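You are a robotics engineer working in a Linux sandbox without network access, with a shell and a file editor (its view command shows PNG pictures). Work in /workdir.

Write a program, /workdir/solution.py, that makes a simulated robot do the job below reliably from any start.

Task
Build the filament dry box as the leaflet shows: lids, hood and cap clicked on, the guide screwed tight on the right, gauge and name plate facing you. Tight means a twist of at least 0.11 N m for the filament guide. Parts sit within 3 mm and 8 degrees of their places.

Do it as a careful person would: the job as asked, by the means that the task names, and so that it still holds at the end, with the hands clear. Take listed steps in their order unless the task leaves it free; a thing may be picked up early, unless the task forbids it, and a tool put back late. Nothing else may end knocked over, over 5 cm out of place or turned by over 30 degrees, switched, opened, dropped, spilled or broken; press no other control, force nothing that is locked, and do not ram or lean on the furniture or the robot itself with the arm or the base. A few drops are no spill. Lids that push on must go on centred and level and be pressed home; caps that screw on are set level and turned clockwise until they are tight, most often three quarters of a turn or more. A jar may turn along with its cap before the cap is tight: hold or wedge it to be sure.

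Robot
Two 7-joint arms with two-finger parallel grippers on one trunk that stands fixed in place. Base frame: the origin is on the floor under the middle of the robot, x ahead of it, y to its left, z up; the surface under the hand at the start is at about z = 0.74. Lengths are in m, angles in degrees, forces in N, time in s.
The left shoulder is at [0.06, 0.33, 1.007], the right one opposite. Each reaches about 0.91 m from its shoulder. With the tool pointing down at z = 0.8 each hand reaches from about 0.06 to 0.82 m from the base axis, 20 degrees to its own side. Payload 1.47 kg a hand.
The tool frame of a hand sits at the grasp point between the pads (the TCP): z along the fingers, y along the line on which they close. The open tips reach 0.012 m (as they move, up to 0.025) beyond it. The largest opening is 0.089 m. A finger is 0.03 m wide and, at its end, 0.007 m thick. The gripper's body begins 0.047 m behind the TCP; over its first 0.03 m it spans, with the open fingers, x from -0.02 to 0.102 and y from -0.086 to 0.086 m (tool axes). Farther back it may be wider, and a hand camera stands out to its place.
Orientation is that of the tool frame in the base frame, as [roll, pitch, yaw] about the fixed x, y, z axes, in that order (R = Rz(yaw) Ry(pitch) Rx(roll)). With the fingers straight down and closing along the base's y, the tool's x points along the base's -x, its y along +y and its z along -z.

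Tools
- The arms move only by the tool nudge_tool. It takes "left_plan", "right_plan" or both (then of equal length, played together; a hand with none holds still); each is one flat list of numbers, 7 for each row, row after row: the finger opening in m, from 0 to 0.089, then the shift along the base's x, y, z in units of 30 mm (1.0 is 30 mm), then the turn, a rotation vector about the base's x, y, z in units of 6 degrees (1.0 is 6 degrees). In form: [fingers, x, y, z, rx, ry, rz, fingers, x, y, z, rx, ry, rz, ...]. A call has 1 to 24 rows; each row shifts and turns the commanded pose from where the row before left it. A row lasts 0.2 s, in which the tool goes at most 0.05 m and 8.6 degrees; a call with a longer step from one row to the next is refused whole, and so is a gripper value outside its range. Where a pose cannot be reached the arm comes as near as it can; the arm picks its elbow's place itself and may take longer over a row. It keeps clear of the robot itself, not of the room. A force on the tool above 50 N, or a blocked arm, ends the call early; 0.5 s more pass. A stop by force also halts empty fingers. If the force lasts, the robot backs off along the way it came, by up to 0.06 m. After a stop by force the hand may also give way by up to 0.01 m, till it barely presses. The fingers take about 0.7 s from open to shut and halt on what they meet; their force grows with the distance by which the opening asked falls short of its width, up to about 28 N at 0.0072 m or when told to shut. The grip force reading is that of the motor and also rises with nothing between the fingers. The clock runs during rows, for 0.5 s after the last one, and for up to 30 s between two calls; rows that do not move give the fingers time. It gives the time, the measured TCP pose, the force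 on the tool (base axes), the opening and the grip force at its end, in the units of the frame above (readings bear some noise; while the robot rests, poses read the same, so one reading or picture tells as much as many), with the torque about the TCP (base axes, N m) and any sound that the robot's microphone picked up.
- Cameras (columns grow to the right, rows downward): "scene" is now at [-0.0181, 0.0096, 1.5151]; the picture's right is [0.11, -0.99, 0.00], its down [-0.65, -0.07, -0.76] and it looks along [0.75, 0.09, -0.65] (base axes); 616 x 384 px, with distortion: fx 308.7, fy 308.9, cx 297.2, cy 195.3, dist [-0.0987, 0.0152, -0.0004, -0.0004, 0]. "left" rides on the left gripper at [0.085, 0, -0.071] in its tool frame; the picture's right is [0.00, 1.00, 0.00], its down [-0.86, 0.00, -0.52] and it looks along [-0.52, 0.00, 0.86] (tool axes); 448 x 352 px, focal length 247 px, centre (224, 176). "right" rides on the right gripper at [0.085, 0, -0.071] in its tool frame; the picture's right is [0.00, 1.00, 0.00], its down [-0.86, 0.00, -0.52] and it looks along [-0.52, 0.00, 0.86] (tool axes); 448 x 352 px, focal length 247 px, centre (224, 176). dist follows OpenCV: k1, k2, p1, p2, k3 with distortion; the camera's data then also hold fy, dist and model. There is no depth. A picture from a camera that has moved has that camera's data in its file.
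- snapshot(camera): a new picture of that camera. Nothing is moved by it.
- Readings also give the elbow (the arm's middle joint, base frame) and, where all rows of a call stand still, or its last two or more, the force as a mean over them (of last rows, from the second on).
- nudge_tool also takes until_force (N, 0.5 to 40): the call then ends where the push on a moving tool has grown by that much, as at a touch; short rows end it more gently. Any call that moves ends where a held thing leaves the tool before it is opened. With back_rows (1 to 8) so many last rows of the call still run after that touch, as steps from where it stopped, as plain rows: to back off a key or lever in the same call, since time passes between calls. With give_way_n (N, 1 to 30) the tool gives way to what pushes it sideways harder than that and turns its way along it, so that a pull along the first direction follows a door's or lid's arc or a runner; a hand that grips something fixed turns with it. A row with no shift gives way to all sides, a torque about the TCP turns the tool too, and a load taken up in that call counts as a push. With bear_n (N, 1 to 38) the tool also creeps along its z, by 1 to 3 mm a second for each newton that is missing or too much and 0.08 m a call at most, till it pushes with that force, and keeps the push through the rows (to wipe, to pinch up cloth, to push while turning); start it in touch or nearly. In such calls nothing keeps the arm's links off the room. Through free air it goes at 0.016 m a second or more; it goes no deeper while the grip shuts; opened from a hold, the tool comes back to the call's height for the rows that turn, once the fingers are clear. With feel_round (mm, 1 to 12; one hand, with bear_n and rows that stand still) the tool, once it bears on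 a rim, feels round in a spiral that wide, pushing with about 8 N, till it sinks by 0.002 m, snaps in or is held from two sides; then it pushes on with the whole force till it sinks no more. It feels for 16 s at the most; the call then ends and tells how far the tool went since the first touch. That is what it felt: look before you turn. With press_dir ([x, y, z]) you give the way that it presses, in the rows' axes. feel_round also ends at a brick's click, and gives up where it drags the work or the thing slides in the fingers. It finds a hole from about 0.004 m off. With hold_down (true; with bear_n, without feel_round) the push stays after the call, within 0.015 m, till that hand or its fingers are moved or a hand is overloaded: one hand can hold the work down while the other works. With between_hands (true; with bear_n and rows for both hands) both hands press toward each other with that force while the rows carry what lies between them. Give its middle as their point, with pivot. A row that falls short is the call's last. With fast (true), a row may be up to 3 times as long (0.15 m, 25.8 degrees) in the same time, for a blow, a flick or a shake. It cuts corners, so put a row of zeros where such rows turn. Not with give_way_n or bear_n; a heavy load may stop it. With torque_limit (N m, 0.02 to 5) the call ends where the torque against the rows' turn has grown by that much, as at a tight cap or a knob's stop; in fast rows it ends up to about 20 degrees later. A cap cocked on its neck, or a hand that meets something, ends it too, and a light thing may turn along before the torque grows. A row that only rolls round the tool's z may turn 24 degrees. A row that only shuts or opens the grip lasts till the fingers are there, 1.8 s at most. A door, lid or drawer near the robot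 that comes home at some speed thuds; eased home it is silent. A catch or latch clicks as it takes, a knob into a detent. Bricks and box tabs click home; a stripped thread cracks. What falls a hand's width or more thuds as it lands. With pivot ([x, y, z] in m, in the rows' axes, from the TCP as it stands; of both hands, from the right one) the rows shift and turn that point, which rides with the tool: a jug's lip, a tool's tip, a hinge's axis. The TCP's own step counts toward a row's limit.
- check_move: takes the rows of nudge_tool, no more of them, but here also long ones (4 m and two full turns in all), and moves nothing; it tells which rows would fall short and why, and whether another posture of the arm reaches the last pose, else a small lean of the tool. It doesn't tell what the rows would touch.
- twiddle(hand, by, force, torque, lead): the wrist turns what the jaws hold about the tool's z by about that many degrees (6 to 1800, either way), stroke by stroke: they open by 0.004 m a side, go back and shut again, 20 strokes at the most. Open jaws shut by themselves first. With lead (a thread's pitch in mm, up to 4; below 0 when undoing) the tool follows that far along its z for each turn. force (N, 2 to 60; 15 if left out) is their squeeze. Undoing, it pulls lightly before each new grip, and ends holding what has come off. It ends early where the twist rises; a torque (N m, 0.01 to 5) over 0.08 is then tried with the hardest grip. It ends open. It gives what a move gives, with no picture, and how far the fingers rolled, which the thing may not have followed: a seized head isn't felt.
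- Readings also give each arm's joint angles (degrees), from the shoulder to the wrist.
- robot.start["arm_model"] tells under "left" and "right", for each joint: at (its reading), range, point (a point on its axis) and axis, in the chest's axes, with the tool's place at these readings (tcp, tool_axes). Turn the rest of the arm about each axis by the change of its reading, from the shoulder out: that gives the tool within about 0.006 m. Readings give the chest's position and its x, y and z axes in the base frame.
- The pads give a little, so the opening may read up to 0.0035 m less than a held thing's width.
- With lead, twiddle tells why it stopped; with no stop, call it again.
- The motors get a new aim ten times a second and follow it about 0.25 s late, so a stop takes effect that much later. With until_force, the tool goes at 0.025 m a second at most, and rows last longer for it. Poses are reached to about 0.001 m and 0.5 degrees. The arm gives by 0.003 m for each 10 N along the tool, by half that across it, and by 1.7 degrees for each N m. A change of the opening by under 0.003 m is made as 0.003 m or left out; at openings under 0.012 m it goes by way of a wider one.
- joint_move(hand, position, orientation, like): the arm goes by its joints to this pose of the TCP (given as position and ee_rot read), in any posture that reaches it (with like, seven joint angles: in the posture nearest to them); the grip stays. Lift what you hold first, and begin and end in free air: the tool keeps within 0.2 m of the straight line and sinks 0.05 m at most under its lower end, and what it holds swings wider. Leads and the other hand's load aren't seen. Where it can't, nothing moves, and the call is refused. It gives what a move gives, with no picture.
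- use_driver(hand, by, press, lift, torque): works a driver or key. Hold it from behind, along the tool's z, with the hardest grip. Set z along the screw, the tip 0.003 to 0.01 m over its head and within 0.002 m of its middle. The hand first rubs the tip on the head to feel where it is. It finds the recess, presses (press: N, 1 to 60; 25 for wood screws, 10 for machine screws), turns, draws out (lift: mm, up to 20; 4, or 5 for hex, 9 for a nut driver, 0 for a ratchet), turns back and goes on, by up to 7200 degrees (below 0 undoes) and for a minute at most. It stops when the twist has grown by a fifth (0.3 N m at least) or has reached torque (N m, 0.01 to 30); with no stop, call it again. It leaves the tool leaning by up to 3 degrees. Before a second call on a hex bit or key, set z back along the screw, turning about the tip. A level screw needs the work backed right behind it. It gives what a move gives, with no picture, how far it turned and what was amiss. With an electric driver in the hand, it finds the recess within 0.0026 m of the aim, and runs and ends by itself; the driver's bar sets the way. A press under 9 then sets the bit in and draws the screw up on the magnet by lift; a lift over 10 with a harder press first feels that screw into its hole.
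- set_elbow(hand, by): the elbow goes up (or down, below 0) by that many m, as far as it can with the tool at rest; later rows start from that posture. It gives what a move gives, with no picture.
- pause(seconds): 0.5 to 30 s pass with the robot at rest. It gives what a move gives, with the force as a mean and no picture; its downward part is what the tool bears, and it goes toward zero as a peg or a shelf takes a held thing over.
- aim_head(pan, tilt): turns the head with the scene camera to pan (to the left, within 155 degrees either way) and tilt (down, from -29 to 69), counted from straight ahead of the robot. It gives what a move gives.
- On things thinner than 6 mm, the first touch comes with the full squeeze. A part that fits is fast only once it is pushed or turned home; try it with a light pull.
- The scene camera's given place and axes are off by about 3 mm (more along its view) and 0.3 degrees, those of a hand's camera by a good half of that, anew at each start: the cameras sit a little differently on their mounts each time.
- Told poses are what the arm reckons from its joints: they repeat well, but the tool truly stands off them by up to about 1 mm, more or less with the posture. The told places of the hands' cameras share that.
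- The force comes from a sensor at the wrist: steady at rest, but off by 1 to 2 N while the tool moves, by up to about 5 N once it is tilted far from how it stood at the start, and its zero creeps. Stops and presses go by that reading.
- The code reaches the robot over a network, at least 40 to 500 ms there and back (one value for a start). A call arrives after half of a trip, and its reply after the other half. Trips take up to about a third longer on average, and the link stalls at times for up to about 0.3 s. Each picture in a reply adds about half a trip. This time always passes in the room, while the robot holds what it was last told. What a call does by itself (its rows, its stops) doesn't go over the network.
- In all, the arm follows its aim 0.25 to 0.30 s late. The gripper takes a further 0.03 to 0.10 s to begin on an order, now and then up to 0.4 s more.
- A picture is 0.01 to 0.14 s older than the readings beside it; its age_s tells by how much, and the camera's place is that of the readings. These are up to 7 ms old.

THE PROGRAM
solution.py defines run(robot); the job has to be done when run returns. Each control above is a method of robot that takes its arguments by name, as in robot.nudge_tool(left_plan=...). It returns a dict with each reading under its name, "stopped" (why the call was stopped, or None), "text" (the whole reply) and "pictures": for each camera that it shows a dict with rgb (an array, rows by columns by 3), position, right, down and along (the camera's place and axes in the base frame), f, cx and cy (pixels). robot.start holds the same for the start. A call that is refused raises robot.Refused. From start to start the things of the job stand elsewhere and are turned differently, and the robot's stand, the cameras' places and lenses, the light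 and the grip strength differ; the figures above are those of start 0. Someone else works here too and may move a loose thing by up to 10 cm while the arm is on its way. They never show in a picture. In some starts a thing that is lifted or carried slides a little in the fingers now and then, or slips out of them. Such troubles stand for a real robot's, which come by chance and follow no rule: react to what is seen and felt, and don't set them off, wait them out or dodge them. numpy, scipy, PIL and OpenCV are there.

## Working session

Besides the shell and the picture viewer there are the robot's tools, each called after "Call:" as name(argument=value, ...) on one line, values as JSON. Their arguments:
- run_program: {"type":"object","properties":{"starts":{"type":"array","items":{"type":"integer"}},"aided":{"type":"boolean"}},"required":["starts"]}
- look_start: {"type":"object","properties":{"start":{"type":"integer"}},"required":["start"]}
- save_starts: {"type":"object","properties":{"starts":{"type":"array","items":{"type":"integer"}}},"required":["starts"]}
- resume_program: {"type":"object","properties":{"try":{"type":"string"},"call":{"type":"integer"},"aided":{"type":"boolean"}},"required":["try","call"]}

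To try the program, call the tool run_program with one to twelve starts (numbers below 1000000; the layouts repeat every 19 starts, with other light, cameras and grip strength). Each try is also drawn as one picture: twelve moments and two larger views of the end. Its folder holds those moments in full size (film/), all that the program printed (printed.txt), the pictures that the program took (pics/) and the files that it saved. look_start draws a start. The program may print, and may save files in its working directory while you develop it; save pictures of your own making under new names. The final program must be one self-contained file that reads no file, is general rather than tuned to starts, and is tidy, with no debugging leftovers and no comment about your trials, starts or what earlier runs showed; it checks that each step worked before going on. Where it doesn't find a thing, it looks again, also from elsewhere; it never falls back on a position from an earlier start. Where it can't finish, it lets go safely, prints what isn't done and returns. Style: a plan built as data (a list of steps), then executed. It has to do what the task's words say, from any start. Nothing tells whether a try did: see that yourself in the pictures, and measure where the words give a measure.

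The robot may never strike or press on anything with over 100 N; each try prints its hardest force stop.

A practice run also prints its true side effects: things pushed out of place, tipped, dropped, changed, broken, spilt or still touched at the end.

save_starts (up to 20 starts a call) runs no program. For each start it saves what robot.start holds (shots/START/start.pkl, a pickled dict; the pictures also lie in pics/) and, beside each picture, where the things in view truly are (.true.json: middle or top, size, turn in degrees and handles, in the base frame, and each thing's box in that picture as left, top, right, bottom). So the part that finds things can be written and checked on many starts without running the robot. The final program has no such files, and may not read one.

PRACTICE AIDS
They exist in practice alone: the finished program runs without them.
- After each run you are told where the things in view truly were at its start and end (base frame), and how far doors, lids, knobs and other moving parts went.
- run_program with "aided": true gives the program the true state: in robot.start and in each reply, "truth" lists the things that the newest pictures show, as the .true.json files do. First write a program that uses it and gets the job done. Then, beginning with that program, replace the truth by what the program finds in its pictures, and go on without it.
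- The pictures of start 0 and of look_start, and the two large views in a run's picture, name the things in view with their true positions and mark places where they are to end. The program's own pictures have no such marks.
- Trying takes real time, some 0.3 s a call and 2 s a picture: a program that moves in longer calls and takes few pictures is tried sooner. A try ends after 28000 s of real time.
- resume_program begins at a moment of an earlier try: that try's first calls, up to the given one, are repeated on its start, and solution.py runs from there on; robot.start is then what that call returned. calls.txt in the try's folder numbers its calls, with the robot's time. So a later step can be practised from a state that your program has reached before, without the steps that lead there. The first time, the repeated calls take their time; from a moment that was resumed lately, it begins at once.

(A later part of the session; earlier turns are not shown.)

```bash
cd /workdir; cat src/e_view.py src/e_work.py
```

```text
# ---------------------------------------------------------------- pictures

class View:
    """A picture, its camera's frame (right, down, along) and what blocks its sight."""

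    def __init__(self, picture):
        self.T = frame(picture["position"], np.array([picture["right"], picture["down"], picture["along"]]).T)
        self.blockers = []
        self.rgb = cv2.GaussianBlur(np.asarray(picture["rgb"], np.float32), (0, 0), 0.6)
        self.K = np.array([[picture["f"], 0, picture["cx"] - 0.5],
                           [0, picture.get("fy", picture["f"]), picture["cy"] - 0.5], [0, 0, 1]])
        self.dist = np.array(picture.get("dist", np.zeros(5)), float)

    def moved(self, T, blockers=()):
        view = copy.copy(self)
        view.T, view.blockers = T, list(blockers)
        return view

    @property
    def eye(self):
        return self.T[:3, 3]

    def project(self, points):
        c = apply(inverse(self.T), np.atleast_2d(points))
        n = c[:, :2] / np.maximum(c[:, 2:], 1e-3)
        r2 = np.minimum((n ** 2).sum(axis=1, keepdims=True), 3.0)
        return n * (1 + self.dist[0] * r2 + self.dist[1] * r2 ** 2) * np.diag(self.K)[:2] + self.K[:2, 2]

    def on_level(self, pixels, z):
        """Where the rays through these pixels meet the level z."""
        n = cv2.undistortPoints(np.array(pixels, float).reshape(-1, 1, 2), self.K, self.dist)[:, 0]
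        rays = np.c_[n, np.ones(len(n))] @ self.T[:3, :3].T
        return self.eye + rays * (z - self.eye[2]) / np.minimum(rays[:, 2:], -1e-3)

    def shows(self, points, others=(), border=3):
        """Which points are inside the picture and not behind a hand or one of `others`."""
        points = np.atleast_2d(points)
        uv = self.project(points)
        seen = ((uv >= border) & (uv < np.array(self.rgb.shape[1::-1]) - 1 - border)).all(axis=1)
        for shape, T in self.blockers:
            seen &= ~shape.hides(T, self.eye, points, 0.0012)
        for shape, T in others:
            seen &= ~shape.hides(T, self.eye, points, 0.0002)
        return seen

    def colours(self, uv, image=None):
        image = self.rgb if image is None else image
        uv = np.asarray(uv, np.float32)
        flat = uv.reshape(-1, uv.shape[-2], 2)
        values = cv2.remap(image, flat[..., 0], flat[..., 1], cv2.INTER_LINEAR, borderMode=cv2.BORDER_REPLICATE)
        return values.reshape(uv.shape[:-1] + image.shape[2:])


class Outline:
    """The edges of a shape that a view can see, in the shape's own frame."""

    def __init__(self, view, shape, T, others):
        depth = np.linalg.norm(apply(T, shape.middle) - view.eye)
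        points, along = shape.edges(T, view.eye, 2.5 * depth / view.K[0, 0])
        whole = np.ones(len(points), bool) if shape.clear else ~shape.hides(T, view.eye, points, -0.0002)
        keep = whole & view.shows(points, others)
        self.view, self.share = view, keep.sum() / max(whole.sum(), 1)
        self.points, self.along = apply(inverse(T), points[keep]), along[keep] @ T[:3, :3]


class Profile:
    """The contrast found across each edge point of an outline at one pose."""

    TICK = 0.5

    def __init__(self, outline, T, span):
        self.view = view = outline.view
        self.points = apply(T, outline.points)
        self.offsets = np.arange(-span, span + self.TICK / 2, self.TICK)
        self.uv = view.project(self.points)
        tangent = unit(view.project(apply(T, outline.points + 1e-4 * outline.along)) - self.uv)
        self.normal = tangent[:, ::-1] * [1, -1]
        across = self.uv[:, None] + self.normal[:, None] * np.r_[-span - 0.5, self.offsets, span + 0.5][:, None]
        colour = sum(view.colours(across + k * tangent[:, None]) for k in (-1, 0, 1)) / 3
        level = ndimage.uniform_filter1d(colour.mean(axis=2), 13, axis=1)[:, 1:-1]
        self.contrast = np.linalg.norm(colour[:, 2:] - colour[:, :-2], axis=2) / (level + 25)
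        self.merit = self.contrast ** 2 / (self.contrast ** 2 + 0.08 ** 2)

    def slopes(self, moves):
        """Pixels across the edge for one unit of each move."""
        return np.stack([((self.view.project(apply(m(0.01), self.points)) - self.uv) * self.normal).sum(axis=1) * 100
                         for m in moves], axis=1)

    def nearest_edge(self, width):
        """Offset of the likeliest edge across each point, and its weight."""
        c = self.contrast
        peak = (c[:, 1:-1] >= c[:, :-2]) & (c[:, 1:-1] > c[:, 2:])
        score = peak * np.sqrt(c[:, 1:-1]) * np.exp(-0.5 * (self.offsets[1:-1] / width) ** 2)
        rows, k = np.arange(len(c)), score.argmax(axis=1) + 1
        a, b, d = c[rows, k - 1], c[rows, k], c[rows, k + 1]
        offset = self.offsets[k] + self.TICK * np.clip(0.5 * (a - d) / np.minimum(a - 2 * b + d, -1e-9), -0.5, 0.5)
        return offset, self.merit[rows, k] * (score.max(axis=1) > 0)


def slide(axis, reach):
    """A freedom of a fit: a shift along an axis, of about `reach` metres."""
    return lambda centre: lambda u: frame(np.asarray(axis) * reach * u)


def swivel(axis, reach):
    """A freedom of a fit: a turn about an axis through the thing, of about `reach` degrees."""
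    return lambda centre: lambda u: about(centre, axis, reach * u)


Fit = collections.namedtuple("Fit", "T score share")


class Fitter:
    """Moves a shape within its freedoms until its edges lie on those of the views.

    Only the `wide` freedoms are searched; the `narrow` ones just take up what is left.
    """

    def __init__(self, views, shape, T, wide, narrow=(), others=()):
        self.views, self.shape, self.start, self.others, self.wide = views, shape, T, others, len(wide)
        self.moves = [freedom(apply(T, shape.middle)) for freedom in (*wide, *narrow)]

    def pose(self, amounts):
        return functools.reduce(lambda T, pair: pair[0](pair[1]) @ T, zip(self.moves, amounts), self.start)

    def outlines(self, amounts):
        found = [Outline(view, self.shape, self.pose(amounts), self.others) for view in self.views]
        return [outline for outline in found if len(outline.points) >= 8]

    def peaks(self, outlines, amounts, scale, count):
        """The best few places on a grid round `amounts`."""
        profiles = [Profile(outline, self.pose(amounts), 9 + int(20 * scale ** 2)) for outline in outlines]
        slopes = np.vstack([p.slopes(self.moves[:self.wide]) for p in profiles])
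        ticks = int(min(15, 2500 ** (1 / self.wide))) | 1
        grid = scale * np.array(list(itertools.product(np.linspace(-1, 1, ticks), repeat=self.wide)))
        coarse = scale * np.sqrt((slopes ** 2).mean(axis=0)).max() / (ticks - 1) / Profile.TICK
        merit = ndimage.gaussian_filter1d(np.vstack([p.merit for p in profiles]), max(0.7 * coarse, 0.5), axis=1)
        some = np.arange(0, len(merit), 1 + len(merit) // 500)
        index = np.rint(grid @ slopes[some].T / Profile.TICK + merit.shape[1] // 2).astype(int)
        score = merit[some, np.clip(index, 0, merit.shape[1] - 1)].mean(axis=1)
        top = ndimage.maximum_filter(score.reshape([ticks] * self.wide), 3).ravel() == score
        return [amounts + np.pad(grid[k], (0, len(amounts) - self.wide)) for k in np.argsort(-score * top)[:count]]

    def polish(self, outlines, amounts):
        for width in (2.0, 1.3, 1.0, 0.8):
            profiles = [Profile(outline, self.pose(amounts), 5) for outline in outlines]
            offset, weight = np.hstack([p.nearest_edge(width) for p in profiles])
            slopes, step = np.vstack([p.slopes(self.moves) for p in profiles]), 0 * amounts
            for _ in range(4):
                w = weight / (1 + ((offset - slopes @ step) / (0.7 * width)) ** 2) ** 2
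                step = np.linalg.solve(slopes.T @ (slopes * w[:, None]) + 4 * np.eye(len(step)),
                                       slopes.T @ (w * offset) - 4 * amounts)
            amounts = amounts + step
        offset, weight = np.hstack([Profile(o, self.pose(amounts), 3).nearest_edge(1.0) for o in outlines])
        return float(np.mean(weight * np.exp(-offset ** 2))), amounts

    def best(self):
        """The pose, the share of its edges that found contrast, and the share in sight."""
        none = np.zeros(len(self.moves))
        first, found = self.outlines(none), []
        for rough in [none] + (self.peaks(first, none, 1.0, 2) if first else []):
            outlines = first if rough is none else self.outlines(rough)
            if outlines:
                starts = [none] * (rough is none) + self.peaks(outlines, rough, 0.3, 2)
                found += [self.polish(outlines, amounts) for amounts in starts]
        amounts = max(found, key=lambda f: f[0] * (1 - 0.03 * f[1] @ f[1]), default=(0, none))[1]
        outlines = self.outlines(amounts)
        if not outlines:
            return Fit(self.start, 0.0, 0.0)
        score, amounts = self.polish(outlines, amounts)
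        return Fit(self.pose(amounts), score, max(outline.share for outline in outlines))


# ---------------------------------------------------------------- finding things by their colours

HUES = {RED: -4, ORANGE: -56, YELLOW: -82, GREEN: -149, TEAL: 180, BLUE: 135}
BARE_CHROMA = np.array([-0.18, -0.14])


def table_colour(views):
    """The logarithm of the table's colour in the pictures of one camera."""
    points = np.array([(x, y, TABLE) for x in np.arange(0.55, 0.9, 0.01) for y in np.arange(-0.5, 0.5, 0.01)])
    return np.median(np.vstack([np.log(view.colours(view.project(points)[:, None])[view.shows(points), 0] + 6)
                                for view in views]), axis=0)


class Patches:
    """A view sorted into colours. Things that have been found claim their pixels and hide what is lower."""

    def __init__(self, view, table):
        self.view = view
        light = np.log(view.rgb + 6) - table
        away = light[..., [0, 2]] - light[..., [1]]
        chroma, level = away + BARE_CHROMA, light.mean(axis=2)
        strength, unlike = np.linalg.norm(chroma, axis=2), np.linalg.norm(away, axis=2)
        hue = np.degrees(np.arctan2(chroma[..., 1:], chroma[..., :1]))
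        self.labels = np.select([(strength > 0.36) & (unlike > 0.25), unlike < strength, level > 0, level > -0.45],
                                [np.array(list(HUES))[np.abs(wrap(hue - list(HUES.values()))).argmin(axis=2)],
                                 BARE, WHITE, GREY], DARK).astype(np.uint16)
        self.cover = np.zeros(level.shape, np.float32)
        for shape, T in view.blockers:
            self.claim(shape, T, np.inf)

    def polygon(self, solid, T, origin=0):
        return cv2.convexHull(np.rint((self.view.project(apply(T, solid.corners)) - origin) * 16).astype(np.int32))

    def claim(self, shape, T, height=None):
        for solid in shape.solids:
            if (solid.colour or height) and apply(inverse(self.view.T) @ T, solid.T[:3, 3])[2] > 0.01:
                mask = cv2.fillConvexPoly(np.zeros(self.cover.shape, np.uint8), self.polygon(solid, T), 1, shift=4)
                mask = (cv2.dilate(mask, np.ones((7, 7))) > 0) & (bool(height) | (self.labels & solid.colour > 0))
                self.labels[mask] = 0
                self.cover[mask] = np.maximum(self.cover[mask], height or apply(T, solid.corners)[:, 2].max())

    def blobs(self, colour, z, least):
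        """Where the patches of a colour lie if they are at the level z, given their least area there."""
        mask = cv2.morphologyEx((self.labels & colour > 0).astype(np.uint8), cv2.MORPH_OPEN, np.ones((3, 3)))
        _, _, stats, centres = cv2.connectedComponentsWithStats(mask)
        points = self.view.on_level(centres, z)[1:]
        areas = stats[1:, cv2.CC_STAT_AREA] * ((points - self.view.eye) ** 2).sum(axis=1) / self.view.K[0, 0] ** 2
        return points[(areas > least) & (areas < 60 * least)]

    def compare(self, shape, T):
        """For each colour of a shape: the pixels that agree with it, those that could, and all of them."""
        uv = self.view.project(apply(T, shape.corners))
        low, high = np.floor(uv.min(axis=0)).astype(int) - 12, np.ceil(uv.max(axis=0)).astype(int) + 12
        a, b = np.maximum(low, 0), np.minimum(high, self.labels.shape[::-1])
        if (b - a < 13).any() or (high - low > 1500).any():
            return np.zeros((len(shape.colours), 3))
        drawn, eye = np.zeros((high - low)[::-1], np.uint16), apply(inverse(T), self.view.eye)
        allowed = drawn.copy()
        for solid in sorted(shape.coloured, key=lambda solid: -abs(eye[2] - solid.T[2, 3])):
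            polygon = self.polygon(solid, T, low)
            cv2.fillConvexPoly(drawn, polygon, solid.colour, shift=4)
            cv2.fillConvexPoly(allowed, polygon, solid.tints, shift=4)
        window, part = np.s_[a[1]:b[1], a[0]:b[0]], np.s_[a[1] - low[1]:b[1] - low[1], a[0] - low[0]:b[0] - low[0]]
        labels, plain = self.labels[window], self.cover[window] < apply(T, shape.middle)[2]
        agree, counts = labels & allowed[part] > 0, []
        for colour, tints in shape.colours.items():
            own = drawn == colour
            near = cv2.dilate(own[part].astype(np.uint8), np.ones((17, 17))) > 0
            counts.append(((own[part] & agree).sum(),
                           (own[part] & plain).sum() + (near & ~agree & (labels & tints > 0)).sum(), own.sum()))
        return np.array(counts, float)


def likeness(sights, shape, T):
    """How well a shape fills the patches of its colours, from 0 to 1."""
    counts = np.array([sight.compare(shape, T) for sight in sights])
    agree, could = (counts[..., :2] / (counts[..., 2:] + 10)).sum(axis=0).T
    return float(np.mean(agree / (could + 0.4)))


def climb(sights, shape, T, shifts, turns, sizes=(4, 2, 1)):
    """Shifts and turns a shape along and about the given axes for as long as its likeness grows."""
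    score = likeness(sights, shape, T)
    for size in sizes:
        for _ in range(8):
            before = score
            for axis, is_turn in [(a, False) for a in shifts] + [(a, True) for a in turns]:
                for sign in (size, -size):
                    step = sign * (0.001 + shape.radius / 50)
                    moved = (about(apply(T, shape.middle), axis, 3 * sign) if is_turn else frame(axis * step)) @ T
                    better = likeness(sights, shape, moved)
                    if better > score:
                        T, score = moved, better
                        break
            if score < before + 0.002:
                break
    return score, T


def guesses(sights, kind, rests, ground):
    """Poses in which a part might account for a patch of its most telling colour, with the sights that show them."""
    solids = [solid for solid in kind.shape.coloured if solid.colour == kind.shape.coloured[0].colour]
    corners = np.vstack([solid.corners for solid in solids])
    middle, least = corners.mean(axis=0), np.prod(np.sort(np.ptp(corners, axis=0))[:2]) * 0.25
    for rest in rests:
        mark, places = apply(rest, middle), []
        for point in np.vstack([sight.blobs(solids[0].colour, mark[2], least) for sight in sights]):
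            if ground.is_open(point) and all(np.linalg.norm(point - p) > 0.02 for p in places):
                places.append(point)
        yaws = (0,) if kind.stands_round(rest) else kind.yaws
        for point in places:
            near = sorted((s for s in sights if s.view.shows(point)[0]), key=lambda s: np.linalg.norm(s.view.eye - point))
            if near:
                yield near[:4], [frame(point) @ turn(Z, yaw) @ frame(-mark) @ rest for yaw in yaws]


Find = collections.namedtuple("Find", "score T sights")


def search(sights, kind, ground):
    """The poses in which a part may lie on the table, the likeliest first."""
    finds = []
    for near, poses in guesses(sights, kind, kind.rests, ground):
        scores = np.array([likeness(near, kind.shape, T) for T in poses])
        peaks = (scores >= np.roll(scores, 1)) & (scores >= np.roll(scores, -1)) & (scores > max(0.1, 0.6 * scores.max()))
        for k in np.argsort(-scores * peaks)[:min(2, peaks.sum())]:
            finds.append(Find(*climb(near, kind.shape, poses[k], [X, Y], [Z] * (len(poses) > 1)), near))
    return sorted((f for f in finds if ground.is_open(apply(f.T, kind.shape.middle))), key=lambda find: -find.score)


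def recognise(sights, kind, count, ground, bodies):
    """Finds up to `count` things of a kind by colour and edges, and claims their pixels."""
    finds, rough = [], search(sights, kind, ground)
    for score, T, near in rough[:4 * count + 2]:
        if score > max(0.2, 0.5 * rough[0].score):
            reach = 0.004 + kind.shape.radius / 12
            wide = [slide(X, reach), slide(Y, reach)] + [swivel(Z, 8)] * (not kind.stands_round(T))
            fit = Fitter([sight.view for sight in near[:2]], kind.shape, T, wide, others=bodies).best()
            finds.append(Find(np.sqrt(fit.score) * (1.0 if T[2, 2] > 0.9 else 0.85), fit.T, near))
    for _ in range(count):
        merit, T = max(((f.score * likeness(f.sights, kind.shape, f.T), f.T) for f in finds),
                       key=lambda pair: pair[0], default=(0, None))
        if merit < 0.15:
            return
        for sight in sights:
            sight.claim(kind.shape, T)
        yield merit, T


class Ground:
    """A map of the table: how far it goes, and how high the clutter stands that is no part of the job."""

    CELL, CORNER, SIZE = 0.01, np.array([0.2, -1.0]), (120, 200)
    middle, radius = np.array([0.8, 0.0, TABLE]), 1.5

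    def __init__(self, sights):
        self.cells = np.dstack([np.dstack(np.indices(self.SIZE)) * self.CELL + self.CORNER, np.full(self.SIZE, TABLE)])
        bare = cv2.morphologyEx((self.votes(sights, 0.0)[0] > 0).astype(np.uint8), cv2.MORPH_OPEN, np.ones((5, 5)))
        _, pieces, stats, _ = cv2.connectedComponentsWithStats(bare)
        rim = cv2.convexHull(cv2.findNonZero((pieces == 1 + stats[1:, cv2.CC_STAT_AREA].argmax()).astype(np.uint8)))
        self.table = cv2.fillConvexPoly(np.zeros(self.SIZE, np.uint8), rim, 1) > 0
        self.open, self.top = self.table, np.zeros(self.SIZE)

    def votes(self, sights, height):
        """How many views see bare table through each cell at this height, and how many see something unknown."""
        points, bare, unknown = self.cells.reshape(-1, 3) + height * Z, 0, 0
        for sight in sights:
            uv = np.rint(sight.view.project(points)).astype(int)
            inside = ((uv >= 0) & (uv < sight.labels.shape[::-1])).all(axis=1)
            labels = sight.labels[uv[:, 1] * inside, uv[:, 0] * inside] * inside
            bare, unknown = bare + (labels == BARE), unknown + (labels > BARE)
        return bare.reshape(self.SIZE), unknown.reshape(self.SIZE)

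    def shut_out_furniture(self, sights):
        """Rules out broad stretches where no table shows, like the leaflet with its pictures of the parts."""
        bare, unknown = self.votes(sights, 0.0)
        self.open = self.table & ~ndimage.binary_opening(((bare == 0) & (unknown > 0)) | ~self.table, np.ones((11, 11)))

    def add_clutter(self, sights, bodies):
        bare, unknown = self.votes(sights, 0.0)
        standing = ndimage.binary_erosion(self.table) & (bare == 0) & (unknown > 0)
        for shape, T in bodies:
            standing &= shape.clearance(T, self.cells) > 0.025
        standing = ndimage.binary_opening(standing, np.ones((3, 3)))
        for height in np.arange(0.02, 0.31, 0.02):
            self.top[ndimage.binary_dilation(standing, np.ones((3, 3)))] = TABLE + height
            standing &= self.votes(sights, height)[0] == 0

    def index(self, points):
        cell = np.clip(np.rint((points[..., :2] - self.CORNER) / self.CELL), 0, np.array(self.SIZE) - 1).astype(int)
        return cell[..., 0], cell[..., 1]

    def is_open(self, points):
        return self.open[self.index(points)]

    def clearance(self, _, points):
        return points[..., 2] - self.top[self.index(points)]

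    @staticmethod
    def hides(_, eye, points, grow):
        return np.zeros(len(points), bool)
```

```bash
cd /workdir; cat src/f_plan.py src/g_arm.py
```

```text
# ---------------------------------------------------------------- planning

Hold = collections.namedtuple("Hold", "hand grasp tool q cost")
Access = collections.namedtuple("Access", "hold opening way")
Transfer = collections.namedtuple("Transfer", "pick place goal")
HOVER = 0.065
AT_EASE = 0.03
PICK_MARGINS = (0.012, 0.007, 0.004, 0.0025)
PLACE_MARGINS = (0.006, 0.003, 0.0018)
POSTURES = ((0, 20, 0, 90, 0, 50, 0), (10, 50, -15, 90, -130, 60, 0), (-10, 50, 15, 90, 130, 60, 0))


def crowded(points, room, bodies):
    """Whether any of the points comes nearer to a body than its room allows."""
    low, high = points.min(axis=0), points.max(axis=0)
    room = np.broadcast_to(room, len(points))
    for shape, T in bodies:
        centre, reach = apply(T, shape.middle), shape.radius + room.max()
        if (centre + reach > low).all() and (centre - reach < high).all():
            near = np.linalg.norm(points - centre, axis=1) < reach
            if near.any() and (shape.clearance(T, points[near]) < room[near]).any():
                return True
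    return False


def hand_hits(tool, gap, bodies, extra=0.0):
    points, room = hand_points(round(gap, 4))
    points = apply(tool, points)
    return bool((points[:, 2] - room - extra < TABLE).any()) or crowded(points, room + extra, bodies)


def between(A, B, share, long_way=False):
    """A pose on the way from A to B: a turn about the vertical, a tilt and a straight shift."""
    R = B[:3, :3] @ A[:3, :3].T
    yaw = np.degrees(np.arctan2(R[1, 0] - R[0, 1], R[0, 0] + R[1, 1]))
    tilt = twist_between(turn(Z, yaw) @ A, B)
    yaw -= 360 * np.sign(yaw) * long_way
    tilt = turn(Z, -yaw)[:3, :3] @ tilt
    return frame(A[:3, 3] + share * (B[:3, 3] - A[:3, 3]), (turn(Z, share * yaw) @ turn(tilt, share) @ A)[:3, :3])


def pair_cost(pair):
    a, b = pair
    return a.cost + b.cost + np.abs(a.q - b.q).max() / 300


def pairs(picks, places):
    """Holds at two places with the same hand and grasp, cheapest first."""
    return sorted(((a, b) for a in picks for b in places if a.hand == b.hand and a.grasp is b.grasp), key=pair_cost)


class Planner:
    """Chooses hands, grasps and paths that the arms can reach and that touch nothing.

    A `whim` above zero shifts the costs about, so that a failed step is not tried the same way again.
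    """

    def __init__(self, start):
        self.arms = {hand: Kinematics(start, hand) for hand in HANDS}
        self.whim = 0.0

    def postures(self, hand, tools):
        """The easiest posture for each tool pose and its cost, which is infinite out of reach."""
        arm = self.arms[hand]
        best, cost = np.zeros((len(tools), 7)), np.full(len(tools), np.inf)
        out = tools[:, :3, 3] - 0.247 * tools[:, :3, 2] - arm.shoulder
        near = np.linalg.norm(out, axis=1) < 0.72
        level = tools[:, 2, 2] > -0.75
        for rest in POSTURES:
            some = np.flatnonzero(near & (level | (rest is POSTURES[0])))
            if len(some):
                q, ease = arm.postures(tools[some], rest)
                slack = np.minimum(q - arm.low, arm.high - q).min(axis=1)
                price = 0.04 / np.maximum(ease, 1e-9) + 4 / slack + np.abs(q[:, [2, 4, 6]]).sum(axis=1) / 500
                better = (ease > AT_EASE) & (price < cost[some]) & ~self.too_low(hand, q)
                best[some[better]], cost[some[better]] = q[better], price[better]
        return best, cost + self.whim * (1 + np.sin(40 * self.whim + 2 * arm.side + tools[:, :3, :3].sum(axis=(1, 2)) * 5))

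    def too_low(self, hand, q):
        centres, radii = self.arms[hand].balls(q)
        return (centres[..., 2] - radii < TABLE + 0.005).any(axis=1)

    def arm_hits(self, hand, q, bodies):
        centres, radii = self.arms[hand].balls(q)
        return self.too_low(hand, q)[0] or crowded(centres[0], radii, bodies)

    def track(self, hand, q, tools, bodies, least=0.01):
        """The last posture if the arm can follow these poses from q with the `least` ease, else None."""
        for tool in tools:
            found, ease = self.arms[hand].solve(tool[None], q[None], rounds=5)
            if ease[0] < least or np.abs(found[0] - q).max() > 45 or self.arm_hits(hand, found, bodies):
                return None
            q = found[0]
        return q

    def holds(self, kind, poses, grasps):
        """For each pose of a part, the grasps within reach, cheapest first."""
        found, options = [[] for _ in poses], []
        for grasp, S in itertools.product(grasps, kind.turns):
            tools = np.array(poses) @ S @ grasp.T
            lowest = (tools[:, 2, :3] @ hand_points(round(grasp.width, 4))[0].T).min(axis=1) + tools[:, 2, 3]
            options += [(i, grasp, tools[i]) for i in np.flatnonzero((lowest > TABLE) & (tools[:, 2, 2] < 0.05))]
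        for hand in HANDS if options else ():
            for (i, grasp, tool), q, cost in zip(options, *self.postures(hand, np.array([o[2] for o in options]))):
                if np.isfinite(cost):
                    found[i].append(Hold(hand, grasp, tool, q, cost + grasp.cost / 2))
        return [sorted(holds, key=lambda hold: hold.cost) for holds in found]

    def access(self, hold, body, bodies, margins):
        """The widest opening and a direction in which the empty hand comes to this hold or leaves it."""
        width, tool = hold.grasp.width, hold.tool
        if hand_hits(tool, width + 0.0025, bodies + [body]) or self.arm_hits(hold.hand, hold.q, bodies + [body]):
            return None
        for margin, way in itertools.product(margins, (-tool[:3, 2], Z)):
            opening = min(OPEN, width + 2 * margin)
            path = [frame(way * d) @ tool for d in np.linspace(0, HOVER, 7)]
            if (not any(hand_hits(T, opening, bodies + [body]) for T in path)
                    and self.track(hold.hand, hold.q, path[3::3], bodies, AT_EASE) is not None):
                return Access(hold, opening, way)
        return None

    def carry(self, hand, q, start, goal, kind, grip, width, bodies):
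        """Tool poses that carry a part, low over all in the way, from one tool pose to above another.

        `grip` is the part's frame in the tool's.
        """
        middle = grip @ frame(kind.shape.middle)
        A, B = start @ middle, goal @ middle
        for long_way in (False, True):
            angle = np.linalg.norm(twist_between(A, B))
            if long_way and angle < 100:
                break
            count = int(max(distance(A, B) / 0.02, abs(360 * long_way - angle) / 8)) + 2
            line_of = [between(A, B, share, long_way) for share in np.linspace(0, 1, count)]
            heights = []
            for T in line_of:
                tool = frame((0, 0, min(A[2, 3], B[2, 3]) - T[2, 3])) @ T @ inverse(middle)
                for lift in np.arange(0, 0.35, 0.008):
                    raised = shift(z=lift) @ tool
                    points = apply(raised @ grip, kind.points)
                    if not (points[:, 2].min() < TABLE + 0.012 or crowded(points, 0.010, bodies)
                            or hand_hits(raised, width, bodies, 0.008)):
                        break
                heights.append(min(A[2, 3], B[2, 3]) + lift)
            heights[0], heights[-1] = max(heights[0], A[2, 3] + 0.012), max(heights[-1], B[2, 3] + 0.012)
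            heights = np.minimum(np.maximum.accumulate(heights), np.maximum.accumulate(heights[::-1])[::-1])
            last = heights[-1]
            heights = ndimage.maximum_filter1d(heights, 3)
            path = [shift(z=z - T[2, 3]) @ T @ inverse(middle) for z, T in zip(np.r_[heights, last], line_of + [B])]
            if self.track(hand, q, [between(start, path[0], 0.5)] + path + [goal], bodies) is not None:
                return path
        return None

    def transfer(self, kind, start, goal, picks, places, bodies, tries=12):
        """The cheapest pair of holds that takes a part from `start` to `goal` in one grasp."""
        known = {}

        def access(hold, T, margins):
            if id(hold) not in known:
                known[id(hold)] = self.access(hold, (kind.shape, T), bodies, margins)
            return known[id(hold)]

        for a, b in pairs(picks, places):
            place = access(b, goal, PLACE_MARGINS)
            pick = place and access(a, start, PICK_MARGINS)
            if pick:
                grip = inverse(a.grasp.T)
                if self.carry(a.hand, a.q, a.tool, b.tool, kind, grip, a.grasp.width, bodies) is not None:
                    return Transfer(pick, place, goal)
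                tries -= 1
                if tries == 0:
                    break
        return None

    def route(self, kind, start, goal, bodies, spots=None):
        """The first transfer on the way to the goal, which may lead by one of the free `spots`."""
        picks, places = self.holds(kind, [start, goal], kind.grasps)
        direct = self.transfer(kind, start, goal, picks, places, bodies)
        if direct or spots is None:
            return direct
        picks = self.usable(picks, (kind.shape, start), bodies, PICK_MARGINS)
        places = self.usable(places, (kind.shape, goal), bodies, PLACE_MARGINS)
        if not picks or not places:
            return None
        grasps = list({id(hold.grasp): hold.grasp for hold in picks + places}.values())
        options = [(pairs(picks, holds)[:1] + pairs(holds, places)[:1], spot, holds)
                   for spot, holds in zip(spots, self.holds(kind, spots, grasps))]
        options = [(sum(map(pair_cost, legs)) + 2 * distance(start, spot), spot, holds)
                   for legs, spot, holds in options if len(legs) == 2]
        for _, spot, holds in sorted(options, key=lambda option: option[0])[:40]:
            first = self.transfer(kind, start, spot, picks, holds, bodies, 2)
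            if first and self.transfer(kind, spot, goal, holds, places, bodies, 3):
                return first
        return None

    def usable(self, holds, body, bodies, margins):
        """The best hold of each grasp and hand that can be come at."""
        found = {}
        for hold in holds:
            key = hold.hand, id(hold.grasp)
            if key not in found and len(found) < 8 and self.access(hold, body, bodies, margins):
                found[key] = hold
        return list(found.values())

    def haul(self, kind, start, goal, bodies, spots, fits):
        """A slide over the table to a place from which there is a route to the goal."""
        centre = apply(start, kind.shape.middle)
        moves = [(shift(x, y) @ about(centre, Z, a) @ start, 4 * np.hypot(x, y) + abs(a) / 150)
                 for x in np.arange(-0.18, 0.01, 0.03) for y in np.arange(-0.12, 0.13, 0.04) for a in range(-90, 91, 18)]
        moves = [(T, effort) for T, effort in moves if fits(T)]
        poses = [T for T, _ in moves]
        picks = self.usable(self.holds(kind, [start], kind.hauls)[0], (kind.shape, start), bodies, PICK_MARGINS[:2])
        options = [(pair_cost(pair) + later[0].cost * 2 + effort, T, pair)
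                   for (T, effort), holds, later in zip(moves, self.holds(kind, poses, kind.hauls),
                                                       self.holds(kind, poses, kind.grasps))
                   for pair in pairs(picks, holds)[:1] if later] if picks and moves else []
        for _, T, (a, b) in sorted(options, key=lambda option: option[0])[:150]:
            path = [between(start, T, share) for share in np.linspace(0, 1, 10)]
            tools = [P @ a.grasp.T for P in path]
            place = self.access(b, (kind.shape, T), bodies, PICK_MARGINS[:2])
            if (place and not any(crowded(apply(P, kind.points), 0.004, bodies) for P in path[1:])
                    and not any(hand_hits(tool, a.grasp.width, bodies) for tool in tools)
                    and self.track(a.hand, a.q, tools, bodies) is not None and self.route(kind, T, goal, bodies, spots)):
                return Transfer(self.access(a, (kind.shape, start), bodies, PICK_MARGINS), place, T)
        return None

# ---------------------------------------------------------------- the arms

class Arm:
    """One arm with its fingers and camera. Both arms share `state`, the robot's last readings."""

    def __init__(self, robot, hand, state, shoulder):
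        self.robot, self.hand, self.state, self.shoulder = robot, hand, state, shoulder
        self.opening = OPEN
        self.told_mount = inverse(self.pose) @ View(robot.start["pictures"][hand]).T
        self.mount, self.table = MOUNT, None
        self.snaps = 0

    def reading(self, name):
        return np.array(self.state[f"{self.hand}_{name}"], float)

    @property
    def pose(self):
        return frame(self.reading("position"), Rotation.from_euler("xyz", self.reading("ee_rot"), degrees=True).as_matrix())

    @property
    def q(self):
        return self.reading("joint angles")

    @property
    def gap(self):
        return float(self.reading("finger_gap"))

    def call(self, control, **arguments):
        try:
            reply = getattr(self.robot, control)(**arguments)
        except self.robot.Refused as refusal:
            raise Trouble(f"the {self.hand} arm refused a move: {refusal}") from refusal
        self.state.update(reply)
        self.snaps += "snap" in str(reply.get("heard")) or "click" in str(reply.get("heard"))
        return reply["stopped"]

    def nudge(self, steps, **options):
        """Plays rows of (shift, turn). True if they ended at the touch or twist that `options` ask for."""
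        rows = [float(v) for move, spin in steps for v in (self.opening, *np.divide(move, 0.03), *np.divide(spin, 6))]
        stopped = self.call("nudge_tool", **{f"{self.hand}_plan": rows}, **options)
        if stopped and "as much as was asked" not in stopped:
            raise Trouble(f"the {self.hand} arm was {stopped}")
        return bool(stopped)

    def follow(self, poses, stride=0.03, rest=2, **options):
        steps = []
        for A, B in zip([self.pose] + list(poses), poses):
            move, spin = B[:3, 3] - A[:3, 3], twist_between(A, B)
            count = int(max(np.linalg.norm(move) / stride, np.linalg.norm(spin) / 7)) + 1
            steps += [(move / count, spin / count)] * count
        steps += [STILL] * rest
        return any(self.nudge(steps[k:k + 24], **options) for k in range(0, len(steps), 24))

    def settle(self, pose):
        """Goes to a pose near by and works off what is left of the way."""
        for _ in range(2):
            self.follow([pose], 0.015)
            if distance(self.pose, pose) < 0.0008:
                return
        if distance(self.pose, pose) > 0.003:
            raise Trouble(f"the {self.hand} arm falls short")

    def jump(self, pose, q):
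        euler = Rotation.from_matrix(pose[:3, :3]).as_euler("xyz", degrees=True)
        stopped = self.call("joint_move", hand=self.hand, position=pose[:3, 3].tolist(),
                            orientation=euler.tolist(), like=np.round(q, 1).tolist())
        if stopped:
            raise Trouble(f"the {self.hand} arm was {stopped}")

    def fingers(self, opening):
        self.opening = float(np.clip(opening, 0, OPEN))
        self.nudge([STILL] * 2)

    def holds(self, width):
        return width - 0.005 < self.gap < width + 0.003 and self.reading("finger_force") > 8

    def look(self):
        view = View(self.robot.snapshot(camera=self.hand)["pictures"][self.hand])
        tool = view.T @ inverse(self.told_mount)
        return view.moved(tool @ self.mount, [(finger_shape(self.gap), tool)])

    def calibrate(self, views):
        """Finds where the camera sits from the finger tips in its views, and gives those views corrected."""
        fit = Fitter([view.moved(MOUNT) for view in views], finger_outline(self.gap), frame(),
                     [slide(axis, 0.005) for axis in MOUNT[:3, :3].T]).best()
        before, self.mount, self.table = self.mount, inverse(fit.T) @ MOUNT, table_colour(views)
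        return [view.moved(view.T @ inverse(before) @ self.mount, view.blockers) for view in views]

    def load(self):
        """The force and torque on the tool at rest."""
        self.call("pause", seconds=0.5)
        return self.reading("force"), self.reading("torque")

    def lower(self, depth):
        """Sets a held thing down by about `depth`, wiggling it where it catches. Gives the way left."""
        zero, floor, force = self.load()[0], self.pose[2, 3] - depth, np.zeros(3)
        for radius in (0.0007, 0.0012, 0.0018, 0.0018, None):
            if force[2] < 1.5:
                self.follow([shift(z=floor - 0.004 - self.pose[2, 3]) @ self.pose], 0.003, until_force=2.5)
                force = self.load()[0] - zero
            if self.pose[2, 3] - floor < 0.0018 or radius is None:
                break
            ring = radius * np.array([(0, 0, 0)] + [Y, -X, -Y, X, Y, -X, -Y] + [(0, 0, 0)])
            sway = np.outer((0, 1, 1, -1, -1, 1, -1, 0, 0), Z)
            lean = 0.0003 * force * [1, 1, 0] - 0.001 * (3.5 - force[2]) * Z
            self.nudge([(lean, 0 * Z), *zip(np.diff(ring, axis=0), np.diff(sway, axis=0))] + [STILL] * 3)
            force = self.reading("force") - zero
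        return self.pose[2, 3] - floor

    def press(self, depth, limit):
        """Goes down by `depth`, or until it bears `limit` newtons or something snaps, and eases off again.

        Under load the arm bends away from its shoulder; each step makes up for that and yields sideways.
        """
        zero, snaps, floor = self.load()[0], self.snaps, self.pose[2, 3] - depth
        if not self.follow([shift(z=-depth) @ self.pose], 0.003, until_force=3):
            return
        touch, total = self.pose, np.zeros(3)
        inward = unit((self.shoulder - touch[:3, 3]) * [1, 1, 0])
        force = self.load()[0] - zero
        while force[2] < limit and self.pose[2, 3] > floor and self.snaps == snaps:
            down = np.clip((limit - force[2]) / 1200, 0.001, 0.004)
            move = 0.0003 * force * [1, 1, 0] + down * (0.25 * inward * (force[2] > 2) - Z)
            self.nudge([(move, 0 * Z)] + [STILL] * 3)
            total, force = total + move, self.reading("force") - zero
        self.nudge([((self.pose[:3, 3] - touch[:3, 3] - total) / 3, 0 * Z)] * 3 + [STILL] * 2)

    def swing(self, centre, angle, aside=(0, 0, 0)):
        """Turns the hand about the vertical through `centre`."""
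        count = int(abs(angle) / 5) + 1
        points = [apply(about(centre, Z, a), self.pose[:3, 3]) for a in np.linspace(0, angle, count + 1)]
        self.nudge([(move + np.divide(aside, count), Z * angle / count) for move in np.diff(points, axis=0)] + [STILL] * 3)

    def twist(self, centre):
        """The torque on the tool about the vertical through `centre`."""
        return (self.reading("torque") + np.cross(self.pose[:3, 3] - centre, self.reading("force")))[2]

    def tighten(self, centre, angle, width):
        """Grips a screw-on part and turns it clockwise by up to `angle`, yielding sideways. True if it is tight."""
        free_force, free_twist = self.load()[0], self.twist(centre)
        self.fingers(width - 0.012)
        if not self.holds(width):
            raise Trouble("the grip for screwing failed")
        twists = [0.0] * 4
        while angle > 0 and twists[-1] < 2.7 * TIGHT and np.mean(twists[-4:]) < 2 * TIGHT:
            step = min(angle, 9.0 if max(twists[-2:]) < TIGHT else 2.5)
            self.swing(centre, -step, 0.00012 * (self.reading("force") - free_force))
            twists.append(self.twist(centre) - free_twist)
            angle -= step
        print('  twists', np.round(np.array(twists[4:]) * 100).astype(int))
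        return twists[-1] >= 2.7 * TIGHT or np.mean(twists[-4:]) >= 2 * TIGHT


STILL = (np.zeros(3), np.zeros(3))
TIGHT = 0.11
```

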